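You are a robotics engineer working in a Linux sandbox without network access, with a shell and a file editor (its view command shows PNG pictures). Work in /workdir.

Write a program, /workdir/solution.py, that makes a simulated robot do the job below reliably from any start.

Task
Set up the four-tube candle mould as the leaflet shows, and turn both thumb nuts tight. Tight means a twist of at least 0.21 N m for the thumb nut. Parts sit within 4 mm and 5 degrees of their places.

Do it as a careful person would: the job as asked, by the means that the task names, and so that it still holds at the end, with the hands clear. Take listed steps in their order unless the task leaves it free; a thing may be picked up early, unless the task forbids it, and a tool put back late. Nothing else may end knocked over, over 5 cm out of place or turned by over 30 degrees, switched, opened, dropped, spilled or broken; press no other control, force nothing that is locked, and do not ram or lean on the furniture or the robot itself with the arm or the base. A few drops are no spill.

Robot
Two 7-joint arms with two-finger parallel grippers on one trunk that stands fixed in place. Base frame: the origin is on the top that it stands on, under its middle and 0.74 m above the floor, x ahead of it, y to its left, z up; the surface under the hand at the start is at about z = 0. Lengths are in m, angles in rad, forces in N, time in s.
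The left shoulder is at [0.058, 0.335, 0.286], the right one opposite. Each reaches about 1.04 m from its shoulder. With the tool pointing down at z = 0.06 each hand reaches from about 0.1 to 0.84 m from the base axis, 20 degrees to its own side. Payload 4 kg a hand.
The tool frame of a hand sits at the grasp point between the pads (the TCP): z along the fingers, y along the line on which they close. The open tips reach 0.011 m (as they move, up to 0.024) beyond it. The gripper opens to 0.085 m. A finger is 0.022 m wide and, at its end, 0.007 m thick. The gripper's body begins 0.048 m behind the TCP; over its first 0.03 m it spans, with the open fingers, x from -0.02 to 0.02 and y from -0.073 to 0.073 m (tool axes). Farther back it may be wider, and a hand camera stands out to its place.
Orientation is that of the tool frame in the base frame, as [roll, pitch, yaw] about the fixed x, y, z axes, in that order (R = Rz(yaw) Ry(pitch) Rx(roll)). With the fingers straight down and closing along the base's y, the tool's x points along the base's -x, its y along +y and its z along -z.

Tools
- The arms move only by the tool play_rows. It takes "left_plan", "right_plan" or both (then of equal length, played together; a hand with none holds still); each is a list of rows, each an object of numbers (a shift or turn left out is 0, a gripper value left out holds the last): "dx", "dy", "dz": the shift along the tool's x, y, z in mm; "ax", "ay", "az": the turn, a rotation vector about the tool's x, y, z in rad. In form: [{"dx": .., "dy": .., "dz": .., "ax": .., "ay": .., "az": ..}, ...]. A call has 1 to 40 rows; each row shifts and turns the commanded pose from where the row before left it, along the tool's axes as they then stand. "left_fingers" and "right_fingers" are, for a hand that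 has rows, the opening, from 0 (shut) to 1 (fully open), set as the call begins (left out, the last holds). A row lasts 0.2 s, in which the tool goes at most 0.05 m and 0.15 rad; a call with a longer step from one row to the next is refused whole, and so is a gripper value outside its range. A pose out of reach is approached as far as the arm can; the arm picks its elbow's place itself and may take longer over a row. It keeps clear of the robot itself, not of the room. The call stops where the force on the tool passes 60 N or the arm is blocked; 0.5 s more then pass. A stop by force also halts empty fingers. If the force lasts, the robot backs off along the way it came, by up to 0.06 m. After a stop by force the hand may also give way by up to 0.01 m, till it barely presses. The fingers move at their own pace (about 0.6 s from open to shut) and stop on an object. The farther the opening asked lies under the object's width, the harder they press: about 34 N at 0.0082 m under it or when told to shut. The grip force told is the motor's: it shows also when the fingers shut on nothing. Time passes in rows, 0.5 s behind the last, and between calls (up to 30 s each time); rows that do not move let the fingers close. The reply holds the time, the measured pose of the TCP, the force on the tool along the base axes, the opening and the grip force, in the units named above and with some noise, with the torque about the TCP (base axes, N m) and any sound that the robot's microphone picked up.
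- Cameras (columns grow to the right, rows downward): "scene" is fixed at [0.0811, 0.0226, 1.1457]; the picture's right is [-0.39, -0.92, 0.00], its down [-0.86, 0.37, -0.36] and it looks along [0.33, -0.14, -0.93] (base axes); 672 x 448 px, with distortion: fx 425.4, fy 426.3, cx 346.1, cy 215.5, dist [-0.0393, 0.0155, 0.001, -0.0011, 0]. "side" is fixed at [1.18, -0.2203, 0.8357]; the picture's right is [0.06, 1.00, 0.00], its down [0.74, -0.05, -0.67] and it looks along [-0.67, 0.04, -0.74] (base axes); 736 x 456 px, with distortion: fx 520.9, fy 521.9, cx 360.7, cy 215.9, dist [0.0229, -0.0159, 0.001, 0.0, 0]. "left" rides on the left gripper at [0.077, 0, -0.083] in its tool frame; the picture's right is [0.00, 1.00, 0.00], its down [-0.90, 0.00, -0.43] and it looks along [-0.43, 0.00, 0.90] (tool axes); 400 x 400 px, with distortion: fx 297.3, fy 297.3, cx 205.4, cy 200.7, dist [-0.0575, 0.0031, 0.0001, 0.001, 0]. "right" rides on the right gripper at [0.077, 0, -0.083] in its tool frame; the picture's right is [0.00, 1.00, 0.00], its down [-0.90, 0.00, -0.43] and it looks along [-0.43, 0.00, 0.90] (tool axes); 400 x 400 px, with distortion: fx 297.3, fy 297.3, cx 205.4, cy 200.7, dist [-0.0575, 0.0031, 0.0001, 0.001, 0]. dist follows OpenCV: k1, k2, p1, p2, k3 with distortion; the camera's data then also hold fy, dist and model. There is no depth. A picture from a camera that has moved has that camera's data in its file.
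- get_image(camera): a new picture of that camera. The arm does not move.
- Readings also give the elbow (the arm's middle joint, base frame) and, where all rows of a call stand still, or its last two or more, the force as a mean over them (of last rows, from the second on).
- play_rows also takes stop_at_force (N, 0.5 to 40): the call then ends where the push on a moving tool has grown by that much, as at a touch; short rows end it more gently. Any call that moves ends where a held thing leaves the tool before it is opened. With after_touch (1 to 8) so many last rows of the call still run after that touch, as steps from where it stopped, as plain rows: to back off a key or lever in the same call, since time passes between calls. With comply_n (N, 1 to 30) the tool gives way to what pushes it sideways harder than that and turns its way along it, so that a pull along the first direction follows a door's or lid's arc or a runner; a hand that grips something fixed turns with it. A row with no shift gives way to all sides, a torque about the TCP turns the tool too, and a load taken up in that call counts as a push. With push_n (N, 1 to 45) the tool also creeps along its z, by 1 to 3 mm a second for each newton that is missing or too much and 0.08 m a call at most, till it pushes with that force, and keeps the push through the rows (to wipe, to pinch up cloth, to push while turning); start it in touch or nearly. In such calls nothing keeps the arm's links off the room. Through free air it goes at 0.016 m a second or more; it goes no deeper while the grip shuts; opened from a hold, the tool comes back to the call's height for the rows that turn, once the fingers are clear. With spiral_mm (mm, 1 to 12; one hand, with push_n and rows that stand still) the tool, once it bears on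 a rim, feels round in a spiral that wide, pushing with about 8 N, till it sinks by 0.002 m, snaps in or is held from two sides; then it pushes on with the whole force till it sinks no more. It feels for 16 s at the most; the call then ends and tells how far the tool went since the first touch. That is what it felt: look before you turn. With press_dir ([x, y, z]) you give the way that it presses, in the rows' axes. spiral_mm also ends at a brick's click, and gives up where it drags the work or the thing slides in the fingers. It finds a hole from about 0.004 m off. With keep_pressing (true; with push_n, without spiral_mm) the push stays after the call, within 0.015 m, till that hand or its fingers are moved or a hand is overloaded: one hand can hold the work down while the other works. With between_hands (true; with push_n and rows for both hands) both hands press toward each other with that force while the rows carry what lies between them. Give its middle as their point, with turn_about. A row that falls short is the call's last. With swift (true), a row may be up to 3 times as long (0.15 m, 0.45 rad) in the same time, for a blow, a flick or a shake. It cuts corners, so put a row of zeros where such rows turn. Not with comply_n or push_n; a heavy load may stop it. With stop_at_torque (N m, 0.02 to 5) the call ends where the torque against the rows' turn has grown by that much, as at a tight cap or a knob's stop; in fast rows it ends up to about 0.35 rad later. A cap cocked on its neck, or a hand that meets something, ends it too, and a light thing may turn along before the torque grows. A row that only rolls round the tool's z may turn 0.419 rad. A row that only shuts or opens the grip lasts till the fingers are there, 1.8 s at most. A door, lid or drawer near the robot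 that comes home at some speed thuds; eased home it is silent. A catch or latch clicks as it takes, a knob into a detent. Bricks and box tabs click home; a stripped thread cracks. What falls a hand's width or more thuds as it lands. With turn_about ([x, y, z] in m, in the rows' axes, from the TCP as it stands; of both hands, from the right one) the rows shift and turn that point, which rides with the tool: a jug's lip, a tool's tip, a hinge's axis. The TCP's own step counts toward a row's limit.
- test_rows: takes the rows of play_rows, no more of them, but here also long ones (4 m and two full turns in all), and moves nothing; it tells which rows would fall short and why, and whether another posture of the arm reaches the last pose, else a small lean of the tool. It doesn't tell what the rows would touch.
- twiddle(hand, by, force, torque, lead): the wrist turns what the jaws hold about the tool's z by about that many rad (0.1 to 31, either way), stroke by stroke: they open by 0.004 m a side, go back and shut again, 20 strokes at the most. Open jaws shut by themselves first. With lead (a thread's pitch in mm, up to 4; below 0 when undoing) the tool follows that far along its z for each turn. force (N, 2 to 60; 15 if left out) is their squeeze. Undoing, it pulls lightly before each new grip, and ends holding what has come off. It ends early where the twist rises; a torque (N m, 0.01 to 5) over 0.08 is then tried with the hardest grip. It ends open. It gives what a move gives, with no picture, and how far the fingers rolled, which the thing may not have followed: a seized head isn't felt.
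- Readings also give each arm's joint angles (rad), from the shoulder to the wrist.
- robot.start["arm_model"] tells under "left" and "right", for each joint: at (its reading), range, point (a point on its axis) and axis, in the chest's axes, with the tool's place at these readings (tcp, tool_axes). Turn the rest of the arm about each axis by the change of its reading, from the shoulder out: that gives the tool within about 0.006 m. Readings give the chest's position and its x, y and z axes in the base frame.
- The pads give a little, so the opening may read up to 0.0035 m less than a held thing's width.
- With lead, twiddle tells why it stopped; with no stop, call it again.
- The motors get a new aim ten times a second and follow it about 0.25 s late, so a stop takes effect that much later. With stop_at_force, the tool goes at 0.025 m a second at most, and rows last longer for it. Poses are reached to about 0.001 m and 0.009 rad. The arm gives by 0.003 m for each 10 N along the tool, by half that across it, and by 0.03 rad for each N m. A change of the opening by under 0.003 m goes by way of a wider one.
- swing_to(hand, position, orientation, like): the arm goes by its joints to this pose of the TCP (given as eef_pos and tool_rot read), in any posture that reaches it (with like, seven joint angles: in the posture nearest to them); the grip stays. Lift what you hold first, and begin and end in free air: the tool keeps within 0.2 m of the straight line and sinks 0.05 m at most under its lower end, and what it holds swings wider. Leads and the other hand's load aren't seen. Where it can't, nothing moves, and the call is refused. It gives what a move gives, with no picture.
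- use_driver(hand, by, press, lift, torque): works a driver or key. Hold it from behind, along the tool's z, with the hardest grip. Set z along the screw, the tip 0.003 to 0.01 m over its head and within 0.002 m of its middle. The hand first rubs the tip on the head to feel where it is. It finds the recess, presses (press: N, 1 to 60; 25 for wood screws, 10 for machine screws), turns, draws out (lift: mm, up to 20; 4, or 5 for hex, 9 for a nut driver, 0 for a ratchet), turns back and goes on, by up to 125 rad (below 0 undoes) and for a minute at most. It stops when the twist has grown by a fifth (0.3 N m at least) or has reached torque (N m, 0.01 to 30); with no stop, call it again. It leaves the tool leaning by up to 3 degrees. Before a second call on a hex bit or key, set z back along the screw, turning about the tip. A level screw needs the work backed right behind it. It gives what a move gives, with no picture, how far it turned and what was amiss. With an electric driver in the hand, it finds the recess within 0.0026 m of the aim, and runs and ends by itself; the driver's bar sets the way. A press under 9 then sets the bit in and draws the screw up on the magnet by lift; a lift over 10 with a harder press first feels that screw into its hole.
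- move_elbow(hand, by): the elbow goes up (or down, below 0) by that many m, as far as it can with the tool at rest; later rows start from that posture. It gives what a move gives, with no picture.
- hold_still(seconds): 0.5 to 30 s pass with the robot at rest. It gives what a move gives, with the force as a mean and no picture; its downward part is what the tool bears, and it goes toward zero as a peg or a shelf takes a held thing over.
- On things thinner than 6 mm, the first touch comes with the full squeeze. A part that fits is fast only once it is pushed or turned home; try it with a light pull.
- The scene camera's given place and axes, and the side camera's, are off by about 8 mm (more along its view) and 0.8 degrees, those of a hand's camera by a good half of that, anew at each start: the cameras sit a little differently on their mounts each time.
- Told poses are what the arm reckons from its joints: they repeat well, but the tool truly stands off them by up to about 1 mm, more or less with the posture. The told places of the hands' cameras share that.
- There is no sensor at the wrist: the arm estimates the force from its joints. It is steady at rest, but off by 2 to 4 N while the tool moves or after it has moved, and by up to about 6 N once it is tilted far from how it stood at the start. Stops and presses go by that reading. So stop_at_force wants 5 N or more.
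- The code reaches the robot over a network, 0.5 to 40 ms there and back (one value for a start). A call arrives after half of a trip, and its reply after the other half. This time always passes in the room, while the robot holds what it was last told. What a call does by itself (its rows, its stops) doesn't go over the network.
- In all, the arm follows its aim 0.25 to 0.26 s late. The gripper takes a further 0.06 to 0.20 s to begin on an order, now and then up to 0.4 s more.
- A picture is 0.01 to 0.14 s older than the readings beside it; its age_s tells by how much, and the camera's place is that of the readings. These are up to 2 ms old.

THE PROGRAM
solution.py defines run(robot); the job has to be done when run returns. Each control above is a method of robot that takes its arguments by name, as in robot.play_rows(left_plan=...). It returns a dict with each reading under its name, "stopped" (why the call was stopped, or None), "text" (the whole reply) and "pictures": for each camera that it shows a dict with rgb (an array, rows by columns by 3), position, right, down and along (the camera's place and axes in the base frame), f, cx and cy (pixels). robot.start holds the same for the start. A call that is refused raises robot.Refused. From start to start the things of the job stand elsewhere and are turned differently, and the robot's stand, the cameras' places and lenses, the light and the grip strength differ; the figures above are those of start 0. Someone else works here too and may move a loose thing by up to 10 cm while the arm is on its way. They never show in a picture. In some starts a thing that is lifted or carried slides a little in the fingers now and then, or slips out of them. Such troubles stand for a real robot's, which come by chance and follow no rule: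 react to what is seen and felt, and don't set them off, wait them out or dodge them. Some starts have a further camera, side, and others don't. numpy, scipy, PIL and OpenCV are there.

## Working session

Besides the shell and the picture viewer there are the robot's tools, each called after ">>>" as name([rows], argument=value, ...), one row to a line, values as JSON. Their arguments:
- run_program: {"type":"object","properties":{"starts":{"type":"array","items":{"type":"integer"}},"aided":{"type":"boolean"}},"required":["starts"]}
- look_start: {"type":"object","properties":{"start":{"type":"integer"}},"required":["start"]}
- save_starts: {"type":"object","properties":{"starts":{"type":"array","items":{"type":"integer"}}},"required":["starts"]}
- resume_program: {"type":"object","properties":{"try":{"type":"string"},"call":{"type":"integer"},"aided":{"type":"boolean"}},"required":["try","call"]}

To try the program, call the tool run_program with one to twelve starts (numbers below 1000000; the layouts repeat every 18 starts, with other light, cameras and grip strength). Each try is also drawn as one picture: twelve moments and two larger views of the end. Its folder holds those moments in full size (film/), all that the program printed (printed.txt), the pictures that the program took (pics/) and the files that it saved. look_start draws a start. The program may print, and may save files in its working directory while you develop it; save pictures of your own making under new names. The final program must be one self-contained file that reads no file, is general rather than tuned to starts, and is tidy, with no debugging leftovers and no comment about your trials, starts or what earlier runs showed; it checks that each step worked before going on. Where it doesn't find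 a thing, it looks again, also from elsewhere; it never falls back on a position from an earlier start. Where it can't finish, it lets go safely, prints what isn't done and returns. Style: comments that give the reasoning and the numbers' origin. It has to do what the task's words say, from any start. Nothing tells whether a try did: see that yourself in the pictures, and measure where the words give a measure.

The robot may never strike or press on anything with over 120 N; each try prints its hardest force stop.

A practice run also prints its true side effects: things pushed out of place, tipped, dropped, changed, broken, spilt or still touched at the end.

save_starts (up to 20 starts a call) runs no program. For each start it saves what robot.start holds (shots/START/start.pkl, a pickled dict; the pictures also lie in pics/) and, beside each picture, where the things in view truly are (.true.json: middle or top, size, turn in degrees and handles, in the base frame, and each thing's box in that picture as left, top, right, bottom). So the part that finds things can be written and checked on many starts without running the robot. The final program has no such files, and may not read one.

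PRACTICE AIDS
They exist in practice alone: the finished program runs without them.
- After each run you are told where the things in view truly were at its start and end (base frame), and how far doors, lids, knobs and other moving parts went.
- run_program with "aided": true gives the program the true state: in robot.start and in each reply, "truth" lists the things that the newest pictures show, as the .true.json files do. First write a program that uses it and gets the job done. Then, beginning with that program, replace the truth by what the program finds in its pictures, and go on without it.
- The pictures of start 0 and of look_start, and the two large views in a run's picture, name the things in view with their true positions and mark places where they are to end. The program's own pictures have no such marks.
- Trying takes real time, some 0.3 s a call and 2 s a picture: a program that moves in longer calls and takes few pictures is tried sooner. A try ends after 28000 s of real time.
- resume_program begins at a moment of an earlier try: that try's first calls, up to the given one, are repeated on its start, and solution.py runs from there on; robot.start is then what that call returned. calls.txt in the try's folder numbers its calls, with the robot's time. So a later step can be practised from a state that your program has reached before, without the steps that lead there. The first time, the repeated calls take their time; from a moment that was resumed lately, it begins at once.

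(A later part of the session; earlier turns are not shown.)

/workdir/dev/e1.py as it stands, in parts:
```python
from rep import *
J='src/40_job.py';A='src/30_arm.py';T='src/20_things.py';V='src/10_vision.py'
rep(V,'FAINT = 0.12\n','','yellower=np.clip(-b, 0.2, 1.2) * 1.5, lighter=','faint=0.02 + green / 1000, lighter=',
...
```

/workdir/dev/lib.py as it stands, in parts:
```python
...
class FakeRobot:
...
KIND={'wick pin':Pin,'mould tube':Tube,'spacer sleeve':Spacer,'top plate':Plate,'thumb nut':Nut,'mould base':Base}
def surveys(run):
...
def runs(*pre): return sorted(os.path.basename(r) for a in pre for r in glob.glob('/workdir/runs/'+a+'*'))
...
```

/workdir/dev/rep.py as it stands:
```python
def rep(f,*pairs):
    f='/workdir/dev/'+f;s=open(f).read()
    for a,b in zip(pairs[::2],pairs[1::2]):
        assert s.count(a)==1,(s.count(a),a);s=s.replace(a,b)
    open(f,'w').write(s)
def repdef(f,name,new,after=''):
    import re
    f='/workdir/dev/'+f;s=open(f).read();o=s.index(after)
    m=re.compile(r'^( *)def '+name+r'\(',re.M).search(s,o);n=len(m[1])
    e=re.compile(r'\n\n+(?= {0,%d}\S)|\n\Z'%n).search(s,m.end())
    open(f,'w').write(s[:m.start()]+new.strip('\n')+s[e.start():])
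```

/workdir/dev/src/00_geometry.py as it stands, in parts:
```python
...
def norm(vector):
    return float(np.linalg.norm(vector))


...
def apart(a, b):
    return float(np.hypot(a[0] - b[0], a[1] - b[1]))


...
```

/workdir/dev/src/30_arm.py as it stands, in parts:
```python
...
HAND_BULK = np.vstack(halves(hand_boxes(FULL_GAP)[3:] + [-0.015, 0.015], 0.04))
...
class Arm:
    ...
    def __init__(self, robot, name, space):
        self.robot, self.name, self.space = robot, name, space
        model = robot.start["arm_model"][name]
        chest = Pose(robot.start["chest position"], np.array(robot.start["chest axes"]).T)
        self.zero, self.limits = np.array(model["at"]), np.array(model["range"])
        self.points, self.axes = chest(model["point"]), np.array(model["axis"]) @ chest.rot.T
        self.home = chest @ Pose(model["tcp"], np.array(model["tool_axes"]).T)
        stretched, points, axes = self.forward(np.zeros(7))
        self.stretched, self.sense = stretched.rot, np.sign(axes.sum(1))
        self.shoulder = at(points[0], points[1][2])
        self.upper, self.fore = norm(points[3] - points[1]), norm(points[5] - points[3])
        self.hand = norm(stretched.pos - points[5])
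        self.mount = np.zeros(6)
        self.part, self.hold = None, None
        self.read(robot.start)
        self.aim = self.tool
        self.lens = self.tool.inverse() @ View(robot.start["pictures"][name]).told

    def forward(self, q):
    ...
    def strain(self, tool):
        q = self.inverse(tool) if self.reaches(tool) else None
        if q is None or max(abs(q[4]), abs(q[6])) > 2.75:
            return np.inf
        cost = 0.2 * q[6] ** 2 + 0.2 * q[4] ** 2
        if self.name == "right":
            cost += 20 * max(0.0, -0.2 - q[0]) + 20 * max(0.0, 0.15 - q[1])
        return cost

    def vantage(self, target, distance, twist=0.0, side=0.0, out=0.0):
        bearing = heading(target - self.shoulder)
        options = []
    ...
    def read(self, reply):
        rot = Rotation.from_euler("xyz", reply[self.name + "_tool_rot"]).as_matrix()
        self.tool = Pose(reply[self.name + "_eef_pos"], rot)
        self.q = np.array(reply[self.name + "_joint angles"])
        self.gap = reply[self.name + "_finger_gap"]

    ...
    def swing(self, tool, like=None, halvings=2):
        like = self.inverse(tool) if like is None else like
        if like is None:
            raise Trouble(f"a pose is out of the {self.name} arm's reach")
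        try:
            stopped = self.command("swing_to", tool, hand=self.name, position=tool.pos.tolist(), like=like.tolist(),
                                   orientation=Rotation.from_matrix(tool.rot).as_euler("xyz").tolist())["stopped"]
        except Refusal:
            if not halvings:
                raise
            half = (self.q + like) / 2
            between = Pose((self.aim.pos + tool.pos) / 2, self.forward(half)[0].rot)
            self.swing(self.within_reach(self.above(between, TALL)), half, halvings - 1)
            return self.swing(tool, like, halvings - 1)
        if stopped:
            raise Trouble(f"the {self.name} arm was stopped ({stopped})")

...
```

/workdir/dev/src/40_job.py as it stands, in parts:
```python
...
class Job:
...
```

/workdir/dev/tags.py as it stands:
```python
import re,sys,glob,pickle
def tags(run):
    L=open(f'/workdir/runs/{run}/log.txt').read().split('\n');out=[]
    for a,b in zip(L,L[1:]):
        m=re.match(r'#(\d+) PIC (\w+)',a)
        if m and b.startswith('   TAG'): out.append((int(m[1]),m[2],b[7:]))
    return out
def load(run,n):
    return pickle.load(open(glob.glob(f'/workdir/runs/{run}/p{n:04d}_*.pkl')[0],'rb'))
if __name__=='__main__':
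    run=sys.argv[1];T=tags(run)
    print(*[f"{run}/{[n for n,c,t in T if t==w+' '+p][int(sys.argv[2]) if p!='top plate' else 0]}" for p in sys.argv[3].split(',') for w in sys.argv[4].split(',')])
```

>>> run_program(starts=[199,205,206,208,200,202,203,209,210,211], aided=true)

```text
start 199: the program ran to its end; ended at 1129 s after 507 calls; force stops 0; side effects: none; picture: runs/020_start199/film.png
truly, at the start (base frame, m): mould base middle [0.552, -0.086, 0.082], turned -119.0 degrees; wick pin middle [0.731, -0.129, 0.083], turned 143.0 degrees; mould tube middle [0.811, -0.189, 0.069], turned 143.0 degrees; wick pin middle [0.692, -0.182, 0.083], turned 143.0 degrees; mould tube middle [0.772, -0.242, 0.069], turned 143.0 degrees; wick pin middle [0.652, -0.235, 0.083], turned 143.0 degrees; mould tube middle [0.733, -0.295, 0.069], turned 143.0 degrees; wick pin middle [0.613, -0.288, 0.083], turned 143.0 degrees; mould tube middle [0.693, -0.348, 0.069], turned 143.0 degrees; top plate middle [0.361, 0.105, 0.03], turned -147.0 degrees; spacer sleeve middle [0.286, 0.175, 0.068], turned 123.0 degrees; spacer sleeve middle [0.227, 0.136, 0.068], turned 123.0 degrees; thumb nut middle [0.345, 0.254, 0.017], turned -131.0 degrees; thumb nut middle [0.207, 0.335, 0.008], turned -157.0 degrees; mould leaflet middle [0.264, -0.216, 0.133], turned 131.0 degrees; pan board middle [0.326, 0.159, 0.012], turned 123.0 degrees
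truly, at the end (base frame, m): mould base middle [0.552, -0.086, 0.082], turned -119.0 degrees; wick pin middle [0.525, -0.136, 0.081], turned 137.0 degrees; mould tube middle [0.525, -0.136, 0.083], turned -179.0 degrees; wick pin middle [0.58, -0.037, 0.081], turned -179.0 degrees; mould tube middle [0.58, -0.037, 0.083], turned -179.0 degrees; wick pin middle [0.562, -0.07, 0.081], turned 157.0 degrees; mould tube middle [0.561, -0.07, 0.083], turned -156.0 degrees; wick pin middle [0.543, -0.103, 0.081], turned 179.0 degrees; mould tube middle [0.543, -0.103, 0.083], turned -133.0 degrees; top plate middle [0.552, -0.086, 0.145], turned -119.0 degrees; spacer sleeve middle [0.494, -0.19, 0.077], turned 72.0 degrees; spacer sleeve middle [0.609, 0.016, 0.077], turned 71.0 degrees; thumb nut middle [0.495, -0.189, 0.149], turned 39.0 degrees; thumb nut middle [0.61, 0.017, 0.149], turned 103.0 degrees; tube board middle [0.72, -0.245, 0.012], turned 143.0 degrees

start 205: the program ran to its end; ended at 1029 s after 659 calls; force stops 0; side effects: none; picture: runs/020_start205/film.png
truly, at the start (base frame, m): mould base middle [0.427, -0.09, 0.082], turned -54.0 degrees; wick pin middle [0.74, -0.136, 0.083], turned 145.0 degrees; mould tube middle [0.822, -0.194, 0.069], turned 145.0 degrees; wick pin middle [0.702, -0.19, 0.083], turned 145.0 degrees; mould tube middle [0.784, -0.248, 0.069], turned 145.0 degrees; wick pin middle [0.664, -0.244, 0.083], turned 145.0 degrees; mould tube middle [0.746, -0.302, 0.069], turned 145.0 degrees; wick pin middle [0.626, -0.298, 0.083], turned 145.0 degrees; mould tube middle [0.708, -0.356, 0.069], turned 145.0 degrees; top plate middle [0.311, 0.213, 0.03], turned -128.0 degrees; spacer sleeve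 middle [0.217, 0.255, 0.068], turned 142.0 degrees; spacer sleeve middle [0.173, 0.2, 0.068], turned 142.0 degrees; thumb nut middle [0.174, 0.316, 0.017], turned 106.0 degrees; thumb nut middle [0.32, 0.06, 0.008], turned 86.0 degrees; stock carton middle [0.077, -0.789, 0.311], turned 136.0 degrees; pan board middle [0.26, 0.253, 0.012], turned 142.0 degrees
truly, at the end (base frame, m): mould base middle [0.427, -0.09, 0.082], turned -54.0 degrees; wick pin middle [0.46, -0.136, 0.081], turned 69.0 degrees; mould tube middle [0.438, -0.106, 0.083], turned -90.0 degrees; wick pin middle [0.438, -0.106, 0.081], turned -158.0 degrees; mould tube middle [0.46, -0.136, 0.083], turned 103.0 degrees; wick pin middle [0.394, -0.044, 0.081], turned -92.0 degrees; mould tube middle [0.393, -0.043, 0.083], turned 113.0 degrees; wick pin middle [0.416, -0.075, 0.081], turned -156.0 degrees; mould tube middle [0.416, -0.076, 0.083], turned -89.0 degrees; top plate middle [0.427, -0.091, 0.145], turned -54.0 degrees; spacer sleeve middle [0.357, 0.005, 0.078], turned 154.0 degrees; spacer sleeve middle [0.496, -0.186, 0.078], turned -2.0 degrees; thumb nut middle [0.188, 0.299, 0.017], turned 149.0 degrees; thumb nut middle [0.496, -0.186, 0.157], turned 10.0 degrees; mould leaflet middle [0.283, -0.205, 0.133], turned 133.0 degrees; tube board middle [0.732, -0.252, 0.012], turned 145.0 degrees
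Looking again: the tube is not between the fingers.
Looking again: the top plate does not sit in its place.
Looking again: the thumb nut is not between the fingers.
Looking again: the right arm refused a move (it found no way there; nothing moved).
Looking again: the right arm refused a move (it found no way there; nothing moved).
Looking again: the right arm refused a move (it found no way there; nothing moved).
Looking again: the right arm refused a move (it found no way there; nothing moved).
Looking again: the right arm refused a move (it found no way there; nothing moved).
Looking again: the right arm refused a move (it found no way there; nothing moved).
Stopped: too many attempts at a thumb nut.

start 206: the program ran to its end; ended at 1273 s after 573 calls; force stops 0; side effects: none; picture: runs/020_start206/film.png
truly, at the start (base frame, m): mould base middle [0.547, 0.044, 0.082], turned 133.0 degrees; wick pin middle [0.74, -0.127, 0.083], turned 129.0 degrees; mould tube middle [0.802, -0.206, 0.069], turned 129.0 degrees; wick pin middle [0.688, -0.169, 0.083], turned 129.0 degrees; mould tube middle [0.751, -0.247, 0.069], turned 129.0 degrees; wick pin middle [0.637, -0.21, 0.083], turned 129.0 degrees; mould tube middle [0.699, -0.288, 0.069], turned 129.0 degrees; wick pin middle [0.585, -0.251, 0.083], turned 129.0 degrees; mould tube middle [0.648, -0.329, 0.069], turned 129.0 degrees; top plate middle [0.326, 0.171, 0.03], turned -142.0 degrees; spacer sleeve middle [0.245, 0.235, 0.068], turned 128.0 degrees; spacer sleeve middle [0.19, 0.192, 0.068], turned 128.0 degrees; thumb nut middle [0.392, -0.066, 0.008], turned 45.0 degrees; thumb nut middle [0.086, 0.183, 0.008], turned 27.0 degrees; stock carton middle [0.077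, -0.789, 0.311], turned 136.0 degrees; pan board middle [0.286, 0.223, 0.012], turned 128.0 degrees
truly, at the end (base frame, m): mould base middle [0.547, 0.043, 0.082], turned 133.0 degrees; wick pin middle [0.508, 0.085, 0.081], turned -164.0 degrees; mould tube middle [0.534, 0.057, 0.083], turned -98.0 degrees; wick pin middle [0.585, 0.002, 0.081], turned -141.0 degrees; mould tube middle [0.508, 0.084, 0.083], turned -121.0 degrees; wick pin middle [0.534, 0.057, 0.081], turned -163.0 degrees; mould tube middle [0.559, 0.028, 0.083], turned -121.0 degrees; wick pin middle [0.559, 0.029, 0.081], turned -144.0 degrees; mould tube middle [0.585, 0.002, 0.083], turned -99.0 degrees; top plate middle [0.547, 0.043, 0.145], turned 133.0 degrees; spacer sleeve middle [0.626, -0.043, 0.077], turned 103.0 degrees; spacer sleeve middle [0.466, 0.131, 0.077], turned 82.0 degrees; thumb nut middle [0.627, -0.043, 0.149], turned 86.0 degrees; thumb nut middle [0.466, 0.13, 0.149], turned 91.0 degrees; tube board middle [0.7, -0.236, 0.012], turned 129.0 degrees

start 208: the program ran to its end; ended at 419 s after 236 calls; force stops 0; side effects: none; picture: runs/020_start208/film.png
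truly, at the start (base frame, m): mould base middle [0.406, 0.033, 0.082], turned 35.0 degrees; wick pin middle [0.732, -0.129, 0.083], turned 136.0 degrees; mould tube middle [0.804, -0.198, 0.069], turned 136.0 degrees; wick pin middle [0.687, -0.177, 0.083], turned 136.0 degrees; mould tube middle [0.759, -0.246, 0.069], turned 136.0 degrees; wick pin middle [0.641, -0.224, 0.083], turned 136.0 degrees; mould tube middle [0.713, -0.294, 0.069], turned 136.0 degrees; wick pin middle [0.595, -0.272, 0.083], turned 136.0 degrees; mould tube middle [0.667, -0.341, 0.069], turned 136.0 degrees; top plate middle [0.28, 0.168, 0.03], turned -140.0 degrees; spacer sleeve middle [0.197, 0.228, 0.068], turned 130.0 degrees; spacer sleeve middle [0.143, 0.183, 0.068], turned 130.0 degrees; thumb nut middle [0.22, 0.308, 0.017], turned 79.0 degrees; thumb nut middle [0.156, 0.291, 0.017], turned 68.0 degrees; stock carton middle [0.077, -0.789, 0.311], turned 136.0 degrees; pan board middle [0.238, 0.218, 0.012], turned 130.0 degrees
truly, at the end (base frame, m): mould base middle [0.406, 0.033, 0.082], turned 35.0 degrees; wick pin middle [0.422, 0.043, 0.081], turned 167.0 degrees; mould tube middle [0.804, -0.198, 0.069], turned 136.0 degrees; wick pin middle [0.391, 0.022, 0.081], turned -76.0 degrees; mould tube middle [0.759, -0.246, 0.069], turned 136.0 degrees; wick pin middle [0.359, -0.001, 0.081], turned 126.0 degrees; mould tube middle [0.713, -0.294, 0.069], turned 136.0 degrees; wick pin middle [0.509, -0.029, 0.017], turned -152.0 degrees; mould tube middle [0.667, -0.341, 0.069], turned 136.0 degrees; top plate middle [0.28, 0.168, 0.03], turned -140.0 degrees; spacer sleeve middle [0.197, 0.228, 0.068], turned 130.0 degrees; spacer sleeve middle [0.143, 0.183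, 0.068], turned 130.0 degrees; thumb nut middle [0.22, 0.308, 0.017], turned 79.0 degrees; thumb nut middle [0.156, 0.291, 0.017], turned 68.0 degrees; mould leaflet middle [0.281, -0.244, 0.133], turned 134.0 degrees; tube board middle [0.707, -0.242, 0.012], turned 136.0 degrees
Looking again: the wick pin is not between the fingers.
Looking again: the wick pin cannot be taken as it lies.
Looking again: the wick pin cannot be taken as it lies.
Looking again: the wick pin cannot be taken as it lies.
Looking again: the wick pin cannot be taken as it lies.
Looking again: the wick pin cannot be taken as it lies.
Looking again: the wick pin cannot be taken as it lies.
Stopped: too many attempts at a wick pin.

start 200: the program ran to its end; ended at 542 s after 322 calls; force stops 0; side effects: mould pin was dropped, not set down; mould nut was dropped, not set down; mould pan was dropped, not set down; mould tube was dropped, not set down; mould tube was dropped, not set down; picture: runs/020_start200/film.png
truly, at the start (base frame, m): mould base middle [0.447, 0.003, 0.082], turned -136.0 degrees; wick pin middle [0.771, -0.138, 0.083], turned 135.0 degrees; mould tube middle [0.842, -0.208, 0.069], turned 135.0 degrees; wick pin middle [0.724, -0.184, 0.083], turned 135.0 degrees; mould tube middle [0.795, -0.255, 0.069], turned 135.0 degrees; wick pin middle [0.678, -0.231, 0.083], turned 135.0 degrees; mould tube middle [0.748, -0.302, 0.069], turned 135.0 degrees; wick pin middle [0.631, -0.278, 0.083], turned 135.0 degrees; mould tube middle [0.702, -0.348, 0.069], turned 135.0 degrees; top plate middle [0.297, 0.191, 0.03], turned -133.0 degrees; spacer sleeve middle [0.207, 0.241, 0.068], turned 137.0 degrees; spacer sleeve middle [0.159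, 0.19, 0.068], turned 137.0 degrees; thumb nut middle [0.252, 0.021, 0.008], turned 173.0 degrees; thumb nut middle [0.499, 0.194, 0.008], turned -3.0 degrees; mould leaflet middle [0.215, -0.18, 0.133], turned 133.0 degrees; pan board middle [0.25, 0.236, 0.012], turned 137.0 degrees
truly, at the end (base frame, m): mould base middle [0.447, 0.003, 0.082], turned -136.0 degrees; wick pin middle [0.771, -0.138, 0.083], turned 135.0 degrees; mould tube middle [0.842, -0.208, 0.069], turned 135.0 degrees; wick pin middle [0.433, -0.011, 0.081], turned -91.0 degrees; mould tube middle [0.405, -0.037, 0.083], turned 134.0 degrees; wick pin middle [0.405, -0.037, 0.081], turned -71.0 degrees; mould tube middle [0.506, -0.088, 0.014], turned -136.0 degrees; wick pin middle [0.631, -0.278, 0.083], turned 134.0 degrees; mould tube middle [0.521, -0.246, 0.014], turned 135.0 degrees; top plate middle [0.381, 0.056, 0.012], turned -146.0 degrees; spacer sleeve middle [0.315, 0.122, 0.017], turned 7.0 degrees; spacer sleeve middle [0.314, -0.05, 0.009], turned 129.0 degrees; thumb nut middle [0.298, -0.026, 0.008], turned -96.0 degrees; thumb nut middle [0.499, 0.194, 0.008], turned -3.0 degrees; mould leaflet middle [0.215, -0.18, 0.133], turned 133.0 degrees; tube board middle [0.743, -0.25, 0.012], turned 135.0 degrees

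start 202: the program ran to its end; ended at 645 s after 359 calls; force stops 0; side effects: mould pin was dropped, not set down; mould nut was dropped, not set down; mould tube was dropped, not set down; mould tube was dropped, not set down; mould pin was dropped, not set down; picture: runs/020_start202/film.png
truly, at the start (base frame, m): mould base middle [0.402, -0.057, 0.082], turned -41.0 degrees; wick pin middle [0.76, -0.132, 0.083], turned 137.0 degrees; mould tube middle [0.833, -0.2, 0.069], turned 137.0 degrees; wick pin middle [0.715, -0.18, 0.083], turned 137.0 degrees; mould tube middle [0.788, -0.248, 0.069], turned 137.0 degrees; wick pin middle [0.67, -0.228, 0.083], turned 137.0 degrees; mould tube middle [0.743, -0.296, 0.069], turned 137.0 degrees; wick pin middle [0.625, -0.277, 0.083], turned 137.0 degrees; mould tube middle [0.698, -0.345, 0.069], turned 137.0 degrees; top plate middle [0.332, 0.189, 0.03], turned -134.0 degrees; spacer sleeve middle [0.243, 0.24, 0.068], turned 136.0 degrees; spacer sleeve middle [0.194, 0.19, 0.068], turned 136.0 degrees; thumb nut middle [0.252, 0.362, 0.017], turned -144.0 degrees; thumb nut middle [0.233, 0.17, 0.017], turned -56.0 degrees; mould leaflet middle [0.225, -0.174, 0.133], turned 145.0 degrees; pan board middle [0.285, 0.234, 0.012], turned 136.0 degrees
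truly, at the end (base frame, m): mould base middle [0.402, -0.057, 0.082], turned -41.0 degrees; wick pin middle [0.76, -0.132, 0.083], turned 137.0 degrees; mould tube middle [0.452, -0.05, 0.035], turned -48.0 degrees; wick pin middle [0.56, -0.111, 0.072], turned 135.0 degrees; mould tube middle [0.788, -0.248, 0.069], turned 137.0 degrees; wick pin middle [0.415, -0.067, 0.082], turned -61.0 degrees; mould tube middle [0.448, -0.095, 0.083], turned 125.0 degrees; wick pin middle [0.446, -0.095, 0.081], turned 95.0 degrees; mould tube middle [0.513, -0.232, 0.014], turned -78.0 degrees; top plate middle [0.447, 0.051, 0.012], turned 162.0 degrees; spacer sleeve middle [0.435, 0.144, 0.009], turned 138.0 degrees; spacer sleeve middle [0.108, 0.232, 0.017], turned -102.0 degrees; thumb nut middle [0.252, 0.362, 0.017], turned -144.0 degrees; thumb nut middle [0.527, -0.201, 0.008], turned 111.0 degrees; mould leaflet middle [0.224, -0.174, 0.133], turned 145.0 degrees; tube board middle [0.736, -0.245, 0.012], turned 137.0 degrees

start 203: the program ran to its end; ended at 636 s after 388 calls; force stops 0; side effects: mould tube was dropped, not set down; mould nut was dropped, not set down; mould pan was dropped, not set down; mould pin was dropped, not set down; mould tube was dropped, not set down; mould pin was dropped, not set down; picture: runs/020_start203/film.png
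truly, at the start (base frame, m): mould base middle [0.475, -0.006, 0.082], turned 89.0 degrees; wick pin middle [0.73, -0.1, 0.083], turned 140.0 degrees; mould tube middle [0.807, -0.164, 0.069], turned 140.0 degrees; wick pin middle [0.688, -0.151, 0.083], turned 140.0 degrees; mould tube middle [0.765, -0.215, 0.069], turned 140.0 degrees; wick pin middle [0.646, -0.202, 0.083], turned 140.0 degrees; mould tube middle [0.722, -0.266, 0.069], turned 140.0 degrees; wick pin middle [0.603, -0.252, 0.083], turned 140.0 degrees; mould tube middle [0.68, -0.316, 0.069], turned 140.0 degrees; top plate middle [0.307, 0.146, 0.03], turned -135.0 degrees; spacer sleeve middle [0.219, 0.199, 0.068], turned 135.0 degrees; spacer sleeve middle [0.17, 0.15, 0.068], turned 135.0 degrees; thumb nut middle [0.244, 0.329, 0.017], turned 99.0 degrees; thumb nut middle [0.296, 0.076, 0.017], turned -4.0 degrees; pan board middle [0.262, 0.192, 0.012], turned 135.0 degrees; stock carton middle [0.077, -0.789, 0.311], turned 136.0 degrees
truly, at the end (base frame, m): mould base middle [0.475, -0.006, 0.082], turned 89.0 degrees; wick pin middle [0.61, -0.05, 0.072], turned 139.0 degrees; mould tube middle [0.508, -0.125, 0.032], turned -178.0 degrees; wick pin middle [0.473, -0.062, 0.081], turned 45.0 degrees; mould tube middle [0.469, -0.054, 0.097], turned 31.0 degrees; wick pin middle [0.474, -0.025, 0.081], turned 92.0 degrees; mould tube middle [0.359, -0.089, 0.014], turned -26.0 degrees; wick pin middle [0.603, -0.252, 0.083], turned 140.0 degrees; mould tube middle [0.68, -0.316, 0.069], turned 140.0 degrees; top plate middle [0.429, 0.062, 0.03], turned -92.0 degrees; spacer sleeve middle [0.484, -0.228, 0.009], turned -166.0 degrees; spacer sleeve middle [0.083, 0.116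, 0.009], turned -113.0 degrees; thumb nut middle [0.244, 0.329, 0.017], turned 99.0 degrees; thumb nut middle [0.299, -0.079, 0.008], turned -26.0 degrees; mould leaflet middle [0.242, -0.197, 0.133], turned 141.0 degrees; tube board middle [0.713, -0.215, 0.012], turned 140.0 degrees

start 209: the program ran to its end; ended at 645 s after 356 calls; force stops 0; side effects: mould nut on the floor; mould tube was dropped, not set down; mould nut was dropped, not set down; mould pan was dropped, not set down; mould pin was dropped, not set down; mould nut was dropped, not set down; picture: runs/020_start209/film.png
truly, at the start (base frame, m): mould base middle [0.5, -0.032, 0.082], turned 76.0 degrees; wick pin middle [0.756, -0.13, 0.083], turned 131.0 degrees; mould tube middle [0.822, -0.205, 0.069], turned 131.0 degrees; wick pin middle [0.706, -0.174, 0.083], turned 131.0 degrees; mould tube middle [0.772, -0.249, 0.069], turned 131.0 degrees; wick pin middle [0.657, -0.217, 0.083], turned 131.0 degrees; mould tube middle [0.723, -0.292, 0.069], turned 131.0 degrees; wick pin middle [0.607, -0.261, 0.083], turned 131.0 degrees; mould tube middle [0.673, -0.336, 0.069], turned 131.0 degrees; top plate middle [0.311, 0.177, 0.03], turned -135.0 degrees; spacer sleeve middle [0.223, 0.23, 0.068], turned 135.0 degrees; spacer sleeve middle [0.173, 0.18, 0.068], turned 135.0 degrees; thumb nut middle [0.189, 0.389, 0.008], turned -29.0 degrees; thumb nut middle [0.498, 0.18, 0.008], turned 143.0 degrees; stock carton middle [0.077, -0.789, 0.311], turned 136.0 degrees; pan board middle [0.265, 0.223, 0.012], turned 135.0 degrees
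truly, at the end (base frame, m): mould base middle [0.5, -0.032, 0.082], turned 76.0 degrees; wick pin middle [0.756, -0.13, 0.083], turned 131.0 degrees; mould tube middle [0.317, 0.053, 0.013], turned 123.0 degrees; wick pin middle [0.494, -0.05, 0.081], turned -94.0 degrees; mould tube middle [0.772, -0.249, 0.069], turned 131.0 degrees; wick pin middle [0.485, -0.087, 0.081], turned 48.0 degrees; mould tube middle [0.668, -0.181, 0.022], turned -122.0 degrees; wick pin middle [0.547, -0.148, 0.072], turned 135.0 degrees; mould tube middle [0.485, -0.087, 0.083], turned 61.0 degrees; top plate middle [0.436, 0.022, 0.021], turned -91.0 degrees; spacer sleeve middle [0.202, 0.192, 0.018], turned 46.0 degrees; spacer sleeve middle [0.329, -0.068, 0.009], turned 85.0 degrees; thumb nut middle [0.486, -0.162, 0.027], turned 108.0 degrees; thumb nut middle [0.697, 0.449, -0.732], turned -97.0 degrees; mould leaflet middle [0.281, -0.249, 0.133], turned 127.0 degrees; tube board middle [0.721, -0.24, 0.012], turned 131.0 degrees

start 210: the program ran to its end; ended at 560 s after 343 calls; force stops 0; side effects: mould tube was dropped, not set down; mould nut was dropped, not set down; mould pin was dropped, not set down; mould tube was dropped, not set down; mould tube was dropped, not set down; mould pan was dropped, not set down; picture: runs/020_start210/film.png
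truly, at the start (base frame, m): mould base middle [0.488, 0.0, 0.082], turned -137.0 degrees; wick pin middle [0.707, -0.12, 0.083], turned 148.0 degrees; mould tube middle [0.792, -0.173, 0.069], turned 148.0 degrees; wick pin middle [0.672, -0.177, 0.083], turned 148.0 degrees; mould tube middle [0.757, -0.229, 0.069], turned 148.0 degrees; wick pin middle [0.637, -0.233, 0.083], turned 148.0 degrees; mould tube middle [0.722, -0.285, 0.069], turned 148.0 degrees; wick pin middle [0.602, -0.289, 0.083], turned 148.0 degrees; mould tube middle [0.687, -0.341, 0.069], turned 148.0 degrees; top plate middle [0.311, 0.187, 0.03], turned -130.0 degrees; spacer sleeve middle [0.219, 0.232, 0.068], turned 140.0 degrees; spacer sleeve middle [0.173, 0.179, 0.068], turned 140.0 degrees; thumb nut middle [0.131, 0.084, 0.008], turned -90.0 degrees; thumb nut middle [0.35, 0.068, 0.008], turned -44.0 degrees; mould leaflet middle [0.239, -0.173, 0.133], turned 137.0 degrees; pan board middle [0.261, 0.229, 0.012], turned 140.0 degrees
truly, at the end (base frame, m): mould base middle [0.488, 0.0, 0.082], turned -137.0 degrees; wick pin middle [0.446, -0.039, 0.081], turned 171.0 degrees; mould tube middle [0.446, -0.039, 0.083], turned -129.0 degrees; wick pin middle [0.474, -0.013, 0.081], turned 169.0 degrees; mould tube middle [0.546, -0.116, 0.014], turned 94.0 degrees; wick pin middle [0.476, -0.14, 0.009], turned -92.0 degrees; mould tube middle [0.698, -0.272, 0.069], turned 145.0 degrees; wick pin middle [0.602, -0.289, 0.083], turned 148.0 degrees; mould tube middle [0.687, -0.341, 0.069], turned 148.0 degrees; top plate middle [0.44, 0.058, 0.01], turned -135.0 degrees; spacer sleeve middle [0.238, 0.207, 0.068], turned 133.0 degrees; spacer sleeve middle [0.173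, 0.179, 0.068], turned 140.0 degrees; thumb nut middle [0.131, 0.084, 0.008], turned -90.0 degrees; thumb nut middle [0.368, -0.015, 0.008], turned 162.0 degrees; mould leaflet middle [0.239, -0.173, 0.133], turned 137.0 degrees; tube board middle [0.706, -0.236, 0.012], turned 148.0 degrees

start 211: the program ran to its end; ended at 637 s after 394 calls; force stops 0; side effects: mould tube was dropped, not set down; mould tube was dropped, not set down; mould pan was dropped, not set down; mould tube was dropped, not set down; mould pin was dropped, not set down; mould nut was dropped, not set down; picture: runs/020_start211/film.png
truly, at the start (base frame, m): mould base middle [0.479, 0.008, 0.082], turned 111.0 degrees; wick pin middle [0.768, -0.155, 0.083], turned 136.0 degrees; mould tube middle [0.839, -0.225, 0.069], turned 136.0 degrees; wick pin middle [0.722, -0.202, 0.083], turned 136.0 degrees; mould tube middle [0.794, -0.272, 0.069], turned 136.0 degrees; wick pin middle [0.676, -0.25, 0.083], turned 136.0 degrees; mould tube middle [0.748, -0.319, 0.069], turned 136.0 degrees; wick pin middle [0.63, -0.297, 0.083], turned 136.0 degrees; mould tube middle [0.702, -0.367, 0.069], turned 136.0 degrees; top plate middle [0.31, 0.197, 0.03], turned -137.0 degrees; spacer sleeve middle [0.223, 0.253, 0.068], turned 133.0 degrees; spacer sleeve middle [0.172, 0.204, 0.068], turned 133.0 degrees; thumb nut middle [0.121, 0.041, 0.008], turned -24.0 degrees; thumb nut middle [0.278, 0.407, 0.017], turned 95.0 degrees; mould leaflet middle [0.27, -0.206, 0.133], turned 134.0 degrees; pan board middle [0.265, 0.244, 0.012], turned 133.0 degrees
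truly, at the end (base frame, m): mould base middle [0.479, 0.008, 0.082], turned 111.0 degrees; wick pin middle [0.767, -0.155, 0.083], turned 144.0 degrees; mould tube middle [0.691, -0.088, 0.018], turned 90.0 degrees; wick pin middle [0.499, -0.046, 0.081], turned 88.0 degrees; mould tube middle [0.506, -0.052, 0.097], turned -133.0 degrees; wick pin middle [0.486, -0.01, 0.081], turned -99.0 degrees; mould tube middle [0.597, -0.014, 0.014], turned 111.0 degrees; wick pin middle [0.63, -0.297, 0.083], turned 136.0 degrees; mould tube middle [0.702, -0.367, 0.069], turned 136.0 degrees; top plate middle [0.311, 0.197, 0.03], turned -137.0 degrees; spacer sleeve middle [0.379, 0.09, 0.009], turned 34.0 degrees; spacer sleeve middle [0.492, -0.09, 0.078], turned 66.0 degrees; thumb nut middle [0.196, 0.056, 0.008], turned -24.0 degrees; thumb nut middle [0.278, 0.407, 0.017], turned 95.0 degrees; mould leaflet middle [0.27, -0.206, 0.133], turned 134.0 degrees; tube board middle [0.742, -0.268, 0.012], turned 136.0 degrees
```

```bash
cd /workdir/dev; cat > tw <<'E'
#!/bin/bash
for r in "$@"; do echo $r; sed -n '/>> tighten/,$p' /workdir/runs/$r/log.txt | grep -e twidd -e "FIT confirm thumb" -e TROUBLE | sed -e "s/  */ /g; s/ r \[.* g / g /; s/ q \[.*\] fingers//; s/'//g; s/lead: 1.25, //; s/the twist at the wrist//; s/.*FIT confirm thumb nut \(q [0-9.]*\) at \[.* \([0-9.]*\) *\] d .*ttilt/     \1 z \2 true/" | cut -c1-130; done
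E
chmod +x tw; ./tw 020_start199 020_start206; grep -n -m3 REFUSED ../runs/020_start205/log.txt; grep -B12 -A8 -m1 "TROUBLE.*refused" ../runs/020_start205/log.txt | grep -v -e "FIT" | sed "s/  */ /g; s/ F \[.* g / g /" | cut -c1-170
```

```text
020_start199
     q 0.90 z  true 0.0 z 157 yaw 64
#418 [716] twidd r {by: 15.0, torque: 0.33} p [ 495. -189.1 171.1] g 44.1 0.1 rolled: 14.992 strokes: 6
     q 0.86 z 146.9 true 0.0 z 154 yaw -73
#432 [800] twidd r {by: 15.0, torque: 0.33} p [ 494.7 -189. 169. ] g 44.4 0.1 rolled: 14.992 strokes: 6
     q 0.79 z 144.7 true 0.0 z 151 yaw 147
#446 [854] twidd r {by: 10.016, torque: 0.33} p [ 494.6 -189.3 169.2] g 45.3 0.1 rolled: 7.889 strokes: 4 stopped:  rose to the to
     q 0.92 z 148.4 true 0.0 z 157 yaw 128
#462 [940] twidd l {by: 15.0, torque: 0.33} p [610. 16.9 170.8] g 44.4 0.1 rolled: 14.992 strokes: 6
     q 0.86 z 144.7 true 0.0 z 154 yaw -11
#476 [1022] twidd l {by: 15.0, torque: 0.33} p [609.7 16.9 168.7] g 44.1 0.1 rolled: 14.992 strokes: 6
     q 0.90 z 143.1 true 0.0 z 151 yaw -152
#490 [1086] twidd l {by: 10.016, torque: 0.33} p [609.6 16.7 166.8] g 45.3 0.0 rolled: 7.924 strokes: 5 stopped:  rose to the torq
     q 0.88 z 141.4 true 0.0 z 149 yaw 43
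#505 [1124] twidd r {by: 3.0, torque: 0.33} p [ 494.5 -190.6 166.8] g 44.1 0.0 rolled: 0.017 strokes: 2 stopped:  rose to the torq
020_start206
     q 0.92 z 149.8 true 0.0 z 157 yaw 110
#456 [784] twidd r {by: 15.0, torque: 0.33} p [625.9 -41.6 173. ] g 45.1 0.1 rolled: 14.992 strokes: 6
     q 0.85 z 147.5 true 0.0 z 154 yaw -30
#470 [865] twidd r {by: 15.0, torque: 0.33} p [626.9 -43. 169.5] g 45.1 0.1 rolled: 14.992 strokes: 6
     q 0.80 z 145.4 true 0.0 z 151 yaw -163
#484 [927] twidd r {by: 10.016, torque: 0.33} p [626.5 -42.9 169. ] g 45.5 0.0 rolled: 8.238 strokes: 5 stopped:  rose to the torq
     q 0.70 z 151.5 true 0.0 z 157 yaw 113
#500 [1013] twidd l {by: 15.0, torque: 0.33} p [466.3 130.9 174.7] g 44.4 0.0 rolled: 14.992 strokes: 6
     q 0.86 z 147.6 true 0.0 z 154 yaw -27
#514 [1095] twidd l {by: 15.0, torque: 0.33} p [466.7 130.2 168.9] g 44.9 0.0 rolled: 14.992 strokes: 6
     q 0.83 z 144.6 true 0.0 z 151 yaw -166
#528 [1147] twidd l {by: 10.016, torque: 0.33} p [466.1 130.4 167.4] g 45.1 0.0 rolled: 7.889 strokes: 4 stopped:  rose to the tor
     q 0.73 z  true 0.0 z 149 yaw 89
#543 [1194] twidd r {by: 3.0, torque: 0.33} p [626.1 -42.3 169.7] g 45.1 0.1 rolled: 3.002 strokes: 3
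     q 0.78 z 143.7 true 0.0 z 149 yaw 88
#557 [1233] twidd r {by: 3.0, torque: 0.33} p [626.3 -42.6 168.6] g 44.9 0.0 rolled: 3.002 strokes: 3
     q 0.84 z 143.3 true 0.0 z 149 yaw 86
#571 [1267] twidd r {by: 3.0, torque: 0.316} p [626.6 -42.6 168.9] g 44.9 0.2 rolled: 0.838 strokes: 2 stopped:  rose to the torqu
40:#33 swing_to REFUSED it found no way there; nothing moved
42:#35 swing_to REFUSED it found no way there; nothing moved
44:#37 swing_to REFUSED it found no way there; nothing moved
<< survey cpu 0.3 
 thumb nut [188. 299. 10.] tilt 0 q 0.92 err [ 0.3 -0.1 0.2] ttilt 0.0 z 17 yaw 149
>> plan thumb nut 
<< plan cpu 0.2 ('right', 'pick tilt 0.00 yaw 1.57 put tilt 0.00 yaw 1.02')
>> install thumb nut 
>> fetch right thumb nut 
#519 swing_to REFUSED it found no way there; nothing moved
#520 [881] swing r {} p [324.3 67.6 314.6] r [-3.084 -0.054 1.135] g 85.2 0.1 q [ 0.86 0.38 -0.12 1.36 -0.02 1.35 0.17]
#521 swing_to REFUSED it found no way there; nothing moved
#522 [883] swing r {} p [256.5 183.4 314.3] r [-3.128 -0.024 1.381] g 85.2 0.1 q [ 1.1 0.58 -0.18 1.04 0.09 1.5 0.12]
#523 swing_to REFUSED it found no way there; nothing moved
!! TROUBLE fetch the right arm refused a move (it found no way there; nothing moved)
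!! TROUBLE install the right arm refused a move (it found no way there; nothing moved)
>> recover thumb nut 
>> let_go
#524 [884] play_ r {'right_fingers': 1.0, 'n': 3} p [256.7 183.1 314.3] r [-3.128 -0.026 1.381] g 85.2 0.2
>> survey [0.188 0.299 0.017]
#525 swing_to REFUSED it found no way there; nothing moved
#526 [886] swing r {} p [179.2 227.5 329.9] r [ 2.988 -0.148 1.389] g 85.2 0.0 q [ 1.32 0.54 -0.24 1.09 0.3 1.4 -0.17]
#527 swing_to REFUSED it found no way there; nothing moved
```

```bash
cd /workdir/dev; for r in ../runs/02[0]_* ../runs/019*; do echo -n "$(basename $r | sed s/_start/_/):$(grep -c REFUSED $r/log.txt) "; done; echo; sed -n 38,50p ../runs/020_start205/log.txt | sed "s/  */ /g; s/ F \[.* g / g /" | cut -c1-150;  grep -B1 -A3 -m2 REFUSED ../runs/020_start203/log.txt | sed "s/  */ /g; s/ F \[.* g / g /" | cut -c1-150; grep -h "swing r" ../runs/0{17,19,20}*/log.txt | sed 's/.* p \[\([^]]*\)\].*/\1/' | awk '{d=sqrt(($1-58)^2+($2-335)^2); print int(d),$1,$2,$3}' | sort -n | awk 'NR<40&&NR%3==1' | tr '\n' ';'
```

```text
020_199:0 020_200:0 020_202:1 020_203:0 020_205:40 020_206:3 020_208:0 020_209:4 020_210:0 020_211:0 019_199:6 019_201:1 019_205:3 019_206:3 019_208:11 019_214:0 
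>> survey [0.214 0.273 0.015]
#32 [82] play_ r {'n': 2} p [369.5 -29.5 316.2] r [ 3.142 -0.249 0.771] g 85.2 0.0
#33 swing_to REFUSED it found no way there; nothing moved
#34 [84] swing r {} p [247.5 110.4 330.6] r [ 3.015 -0.267 1.107] g 85.2 0.0 q [ 1. 0.25 -0.35 1.55 0.3 1.14 -0.34]
#35 swing_to REFUSED it found no way there; nothing moved
#36 [85] swing r {} p [186.4 180.5 338.4] r [ 2.953 -0.297 1.258] g 85.2 0.0 q [ 1.24 0.35 -0.34 1.41 0.41 1.19 -0.43]
#37 swing_to REFUSED it found no way there; nothing moved
<< survey cpu 0.0 
>> survey [ 0.722 -0.261 0.015]
#38 [88] swing r {} p [ 669.9 -186.8 345.7] r [ 2.887 -0.337 0.193] g 85.2 0.1 q [ 0.43 0.56 0.1 1.06 0.27 1.25 -0.26]
#39 PIC right
#40 [91] swing r {} p [ 612.9 -272.9 340.4] r [-3.14 -0.551 0.106] g 85.2 0.1 q [ 0.39 0.22 0.37 1.66 -0.16 0.73 0.14]
#41 PIC right
113 160.8 287.5 220.8;121 133.9 240.6 346.3;123 152.8 255.7 346.1;128 186.5 325.6 324.4;141 145.6 223.7 346.3;144 143.9 218.6 347.8;144 157.3 230.2 346.3;145 188.7 270.4 322.8;146 189.1 269.9 323.6;147 145.7 216.2 347.2;147 189.6 269.2 322.7;150 208.9 330.2 221.5;153 88.8 184.3 221.2;
```

View /workdir/runs/020_start205/film.png

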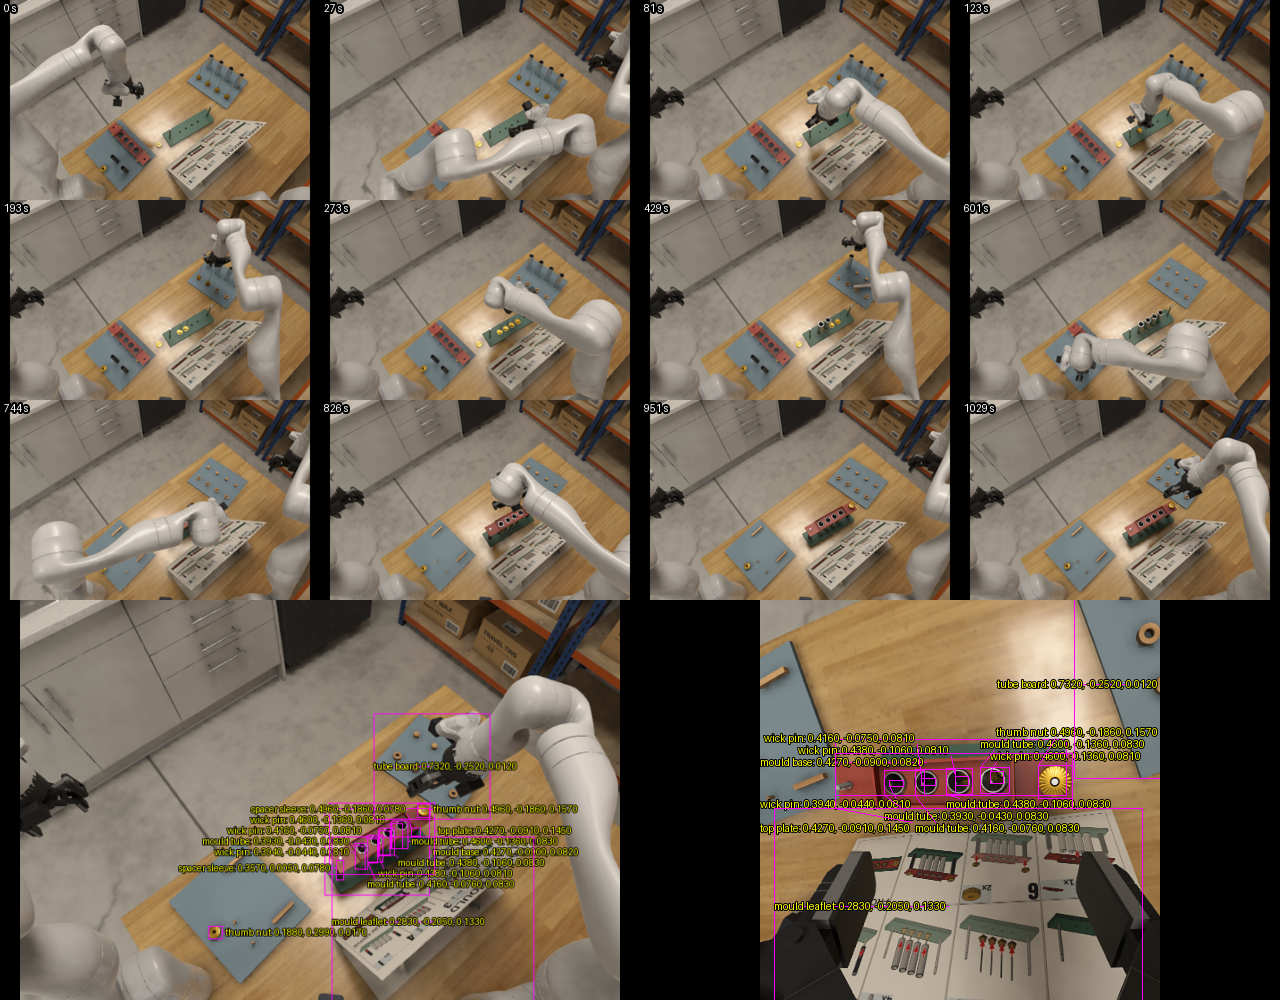

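```bash
cd /workdir/dev; export OMP_NUM_THREADS=1; sed -n 33,35p ../runs/020_start205/calls.txt | cut -c1-200; cat > t26.py <<'E'
from lib import *
import re
for run in runs('019','020'):
    T=pickle.load(open(f'../runs/{run}/calls.pkl','rb'));j=Job(FakeRobot());r=[x[2] for x in T if x[1]=='swing_to'][0]
    sh=[]
    for a in j.arms:
        a.read(r);sh.append(a.shoulder+a.tool.pos-a.forward(a.q)[0].pos)
    D=[]
    for n,name,r in T:
        if name=='swing_to':
            a=j.arms[1];a.read(r);D.append(np.linalg.norm((a.tool(HAND_BULK)-sh[0])[:,:2],axis=1).min())
    L=open(f'../runs/{run}/log.txt').read().split('\n');ctx='';R=[]
    for i,l in enumerate(L):
        if l.startswith('>>'): ctx=' '.join(l.split()[1:4])
        if 'REFUSED' in l and ctx not in R: R.append(ctx)
    print(run[:3],run[9:],np.round(sh[0]*1e3),np.round(np.sort(D)[:3]*1e3),R[:4])
E
python3 t26.py
```

```text
33 84.1 s swing_to
34 85.4 s swing_to
35 88.4 s swing_to
019 199 [ 60. 330. 286.] [32. 54. 59.] ['survey [0.207 0.335', 'survey [0.213 0.318']
019 201 [ 60. 331. 286.] [30. 32. 32.] ['set_down']
019 205 [ 60. 330. 285.] [55. 68. 69.] ['survey [0.214 0.273']
019 206 [ 60. 330. 286.] [58. 78. 78.] ['survey [0.078 0.175']
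019 208 [ 60. 330. 286.] [22. 50. 70.] ['insert right thumb', 'survey [ 0.18', 'survey [0.18 0.34']
019 214 [ 60. 331. 285.] [18. 62. 88.] []
020 199 [ 60. 330. 286.] [ 58. 138. 142.] []
020 200 [ 60. 330. 286.] [ 6. 65. 81.] []
020 202 [ 60. 330. 286.] [ 70.  98. 101.] ['fetch left tube']
020 203 [ 60. 330. 285.] [32. 87. 99.] []
020 205 [ 60. 330. 285.] [ 4. 32. 33.] ['survey [0.214 0.273', 'set_down', 'fetch right thumb', 'survey [0.188 0.299']
020 206 [ 60. 330. 286.] [59. 77. 78.] ['survey [0.078 0.175']
020 208 [ 60. 330. 286.] [21. 45. 45.] []
020 209 [ 60. 330. 286.] [48. 55. 98.] ['fetch right thumb', 'fetch left tube']
020 210 [ 60. 329. 286.] [25. 52. 57.] []
020 211 [ 60. 330. 286.] [ 51.  65. 113.] []
```

```bash
cd /workdir/dev; export OMP_NUM_THREADS=1; python3 - <<'E'
from rep import *
rep('src/30_arm.py','''        cost = 0.2 * q[6] ** 2 + 0.2 * q[4] ** 2
''','''        cost = 0.2 * q[6] ** 2 + 0.2 * q[4] ** 2
        bulk = tool(HAND_BULK)
        for column, top in ((self.shoulder, 0.3), (self.shoulder * [1, -1, 1], 0.6)):
            room = np.linalg.norm(bulk[bulk[:, 2] < top, :2] - column[:2], axis=1).min(initial=1.0)
            cost += (max(0.0, 0.11 - room) / 0.02) ** 2
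        cost += 3 * sum(apart(tool.pos, other.pos) < 0.05 and norm(tool.rot - other.rot) < 0.5 for other in self.failed)
''','''        self.part, self.hold = None, None
''','''        self.part, self.hold = None, None
        self.failed = []
''','''            if not halvings:
''','''            if not halvings:
                self.failed.append(tool)
''')
E
python3 t24.py 0 1 2 3 4 5 6 7 8 | cut -d' ' -f1,10- | tr '\n' ';' & python3 t24.py 9 10 11 12 13 14 15 16 17| cut -d' ' -f1,10- | tr '\n' ';'; wait; echo
cat > t27.py <<'E'
# cases of fallen things
from lib import *
def cases(pre=('017_start198','018_start20[58]','019','020')):
    out=[]
    for run in runs(*pre):
        cnt={}
        for p,N in surveys(run):
            T={(t['name'],*t['centre']):t for n in N for t in load(run,n)['truth'] or []}
            for k,t in T.items():
                if t['name'] in KIND and t['tilt']>3 and apart(t['centre'],p)<.2:
                    key=(k[0],*np.round(np.array(k[1:])*100));cnt[key]=cnt.get(key,0)+1
                    if cnt[key]<=3: out.append((run,p,N,t,cnt[key]))
    return out
if __name__=='__main__':
    C=cases();pickle.dump(C,open('cases.pkl','wb'));print(len(C))
    for name in KIND:
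        print(name,[(c[0][1:3]+'/'+c[0][9:],int(c[3]['centre'][2]*1e3),c[3]['tilt']) for c in C if c[3]['name']==name and c[4]==1])
    print(C[0][3])
E
python3 t27.py
```

```text
9 Sr0 Sr2 Pr0 Nr2r Nl0l 2s;10 Sr4 Sl2 Pr0 Nr2l Nl6l 2s;11 Sr2 Sr2 Pr0 Nr0l Nl5l 2s;12 Sr2 Sr0 Pr0 Nr0l Nr2l 2s;13 Sr2 Sr0 Pr0 Nr0l Nl2l 2s;14 Sr2 Sl2 Pl0 Nl0l Nl4l 2s;15 Sr0 Sl2 Pl0 Nl0l Nl2l 2s;16 Sr2 Sl2 Pl0 Nr0r Nl5l 2s;17 Sr2 Sr2 Pr0 Nl0l Nl4l 2s;0 Sr2 Sr2 Pr0 Nr0l Nl0l 2s;1 Sr0 Sr2 Pr0 Nr0r Nl4l 2s;2 Sr4 Sr0 Pr0 Nr2l Nr0l 2s;3 Sr2 Sr2 Pr0 Nl2l Nl5l 2s;4 Sr2 Sr2 Pr0 Nr0l Nl2l 2s;5 Sr2 Sr2 Pr0 Nr0l Nr0l 2s;6 Sr0 Sl2 Pr0 Nr0l Nr0l 2s;7 Sr0 Sr0 Pr0 Nr2r Nl5l 2s;8 Sr2 Sr2 Pr0 Nr0r Nl4l 2s;
106
wick pin [('19/201', 9, 96), ('20/208', 17, 87), ('20/210', 9, 96)]
mould tube [('17/198', 32, 90), ('17/198', 60, 180), ('17/198', 83, 180), ('18/208', 14, 90), ('19/201', 19, 95), ('19/201', 60, 180), ('19/205', 23, 90), ('20/200', 14, 90), ('20/200', 14, 90), ('20/202', 14, 90), ('20/202', 13, 90), ('20/202', 14, 90), ('20/202', 14, 90), ('20/202', 40, 66), ('20/202', 84, 4), ('20/202', 35, 67), ('20/203', 14, 90), ('20/203', 32, 90), ('20/205', 22, 90), ('20/209', 22, 90), ('20/209', 14, 90), ('20/210', 14, 90), ('20/211', 19, 85), ('20/211', 14, 90)]
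spacer sleeve [('19/205', 18, 90), ('19/205', 59, 180), ('20/200', 17, 98), ('20/200', 9, 90), ('20/202', 17, 98), ('20/202', 9, 90), ('20/202', 9, 90), ('20/203', 9, 90), ('20/203', 9, 90), ('20/209', 38, 111), ('20/209', 9, 90), ('20/211', 9, 90)]
top plate [('20/200', 12, 175), ('20/202', 12, 178), ('20/203', 30, 99), ('20/209', 21, 12), ('20/210', 10, 179)]
thumb nut [('19/214', 14, 145), ('20/200', 8, 180), ('20/202', 8, 180), ('20/203', 8, 180), ('20/210', 8, 180), ('20/210', 8, 180)]
mould base []
{'name': 'mould tube', 'centre': [0.583, 0.043, 0.032], 'size': [0.027, 0.027, 0.12], 'yaw': 180.0, 'tilt': 90, 'foot_top_z': [0.015, 0.049]}
```

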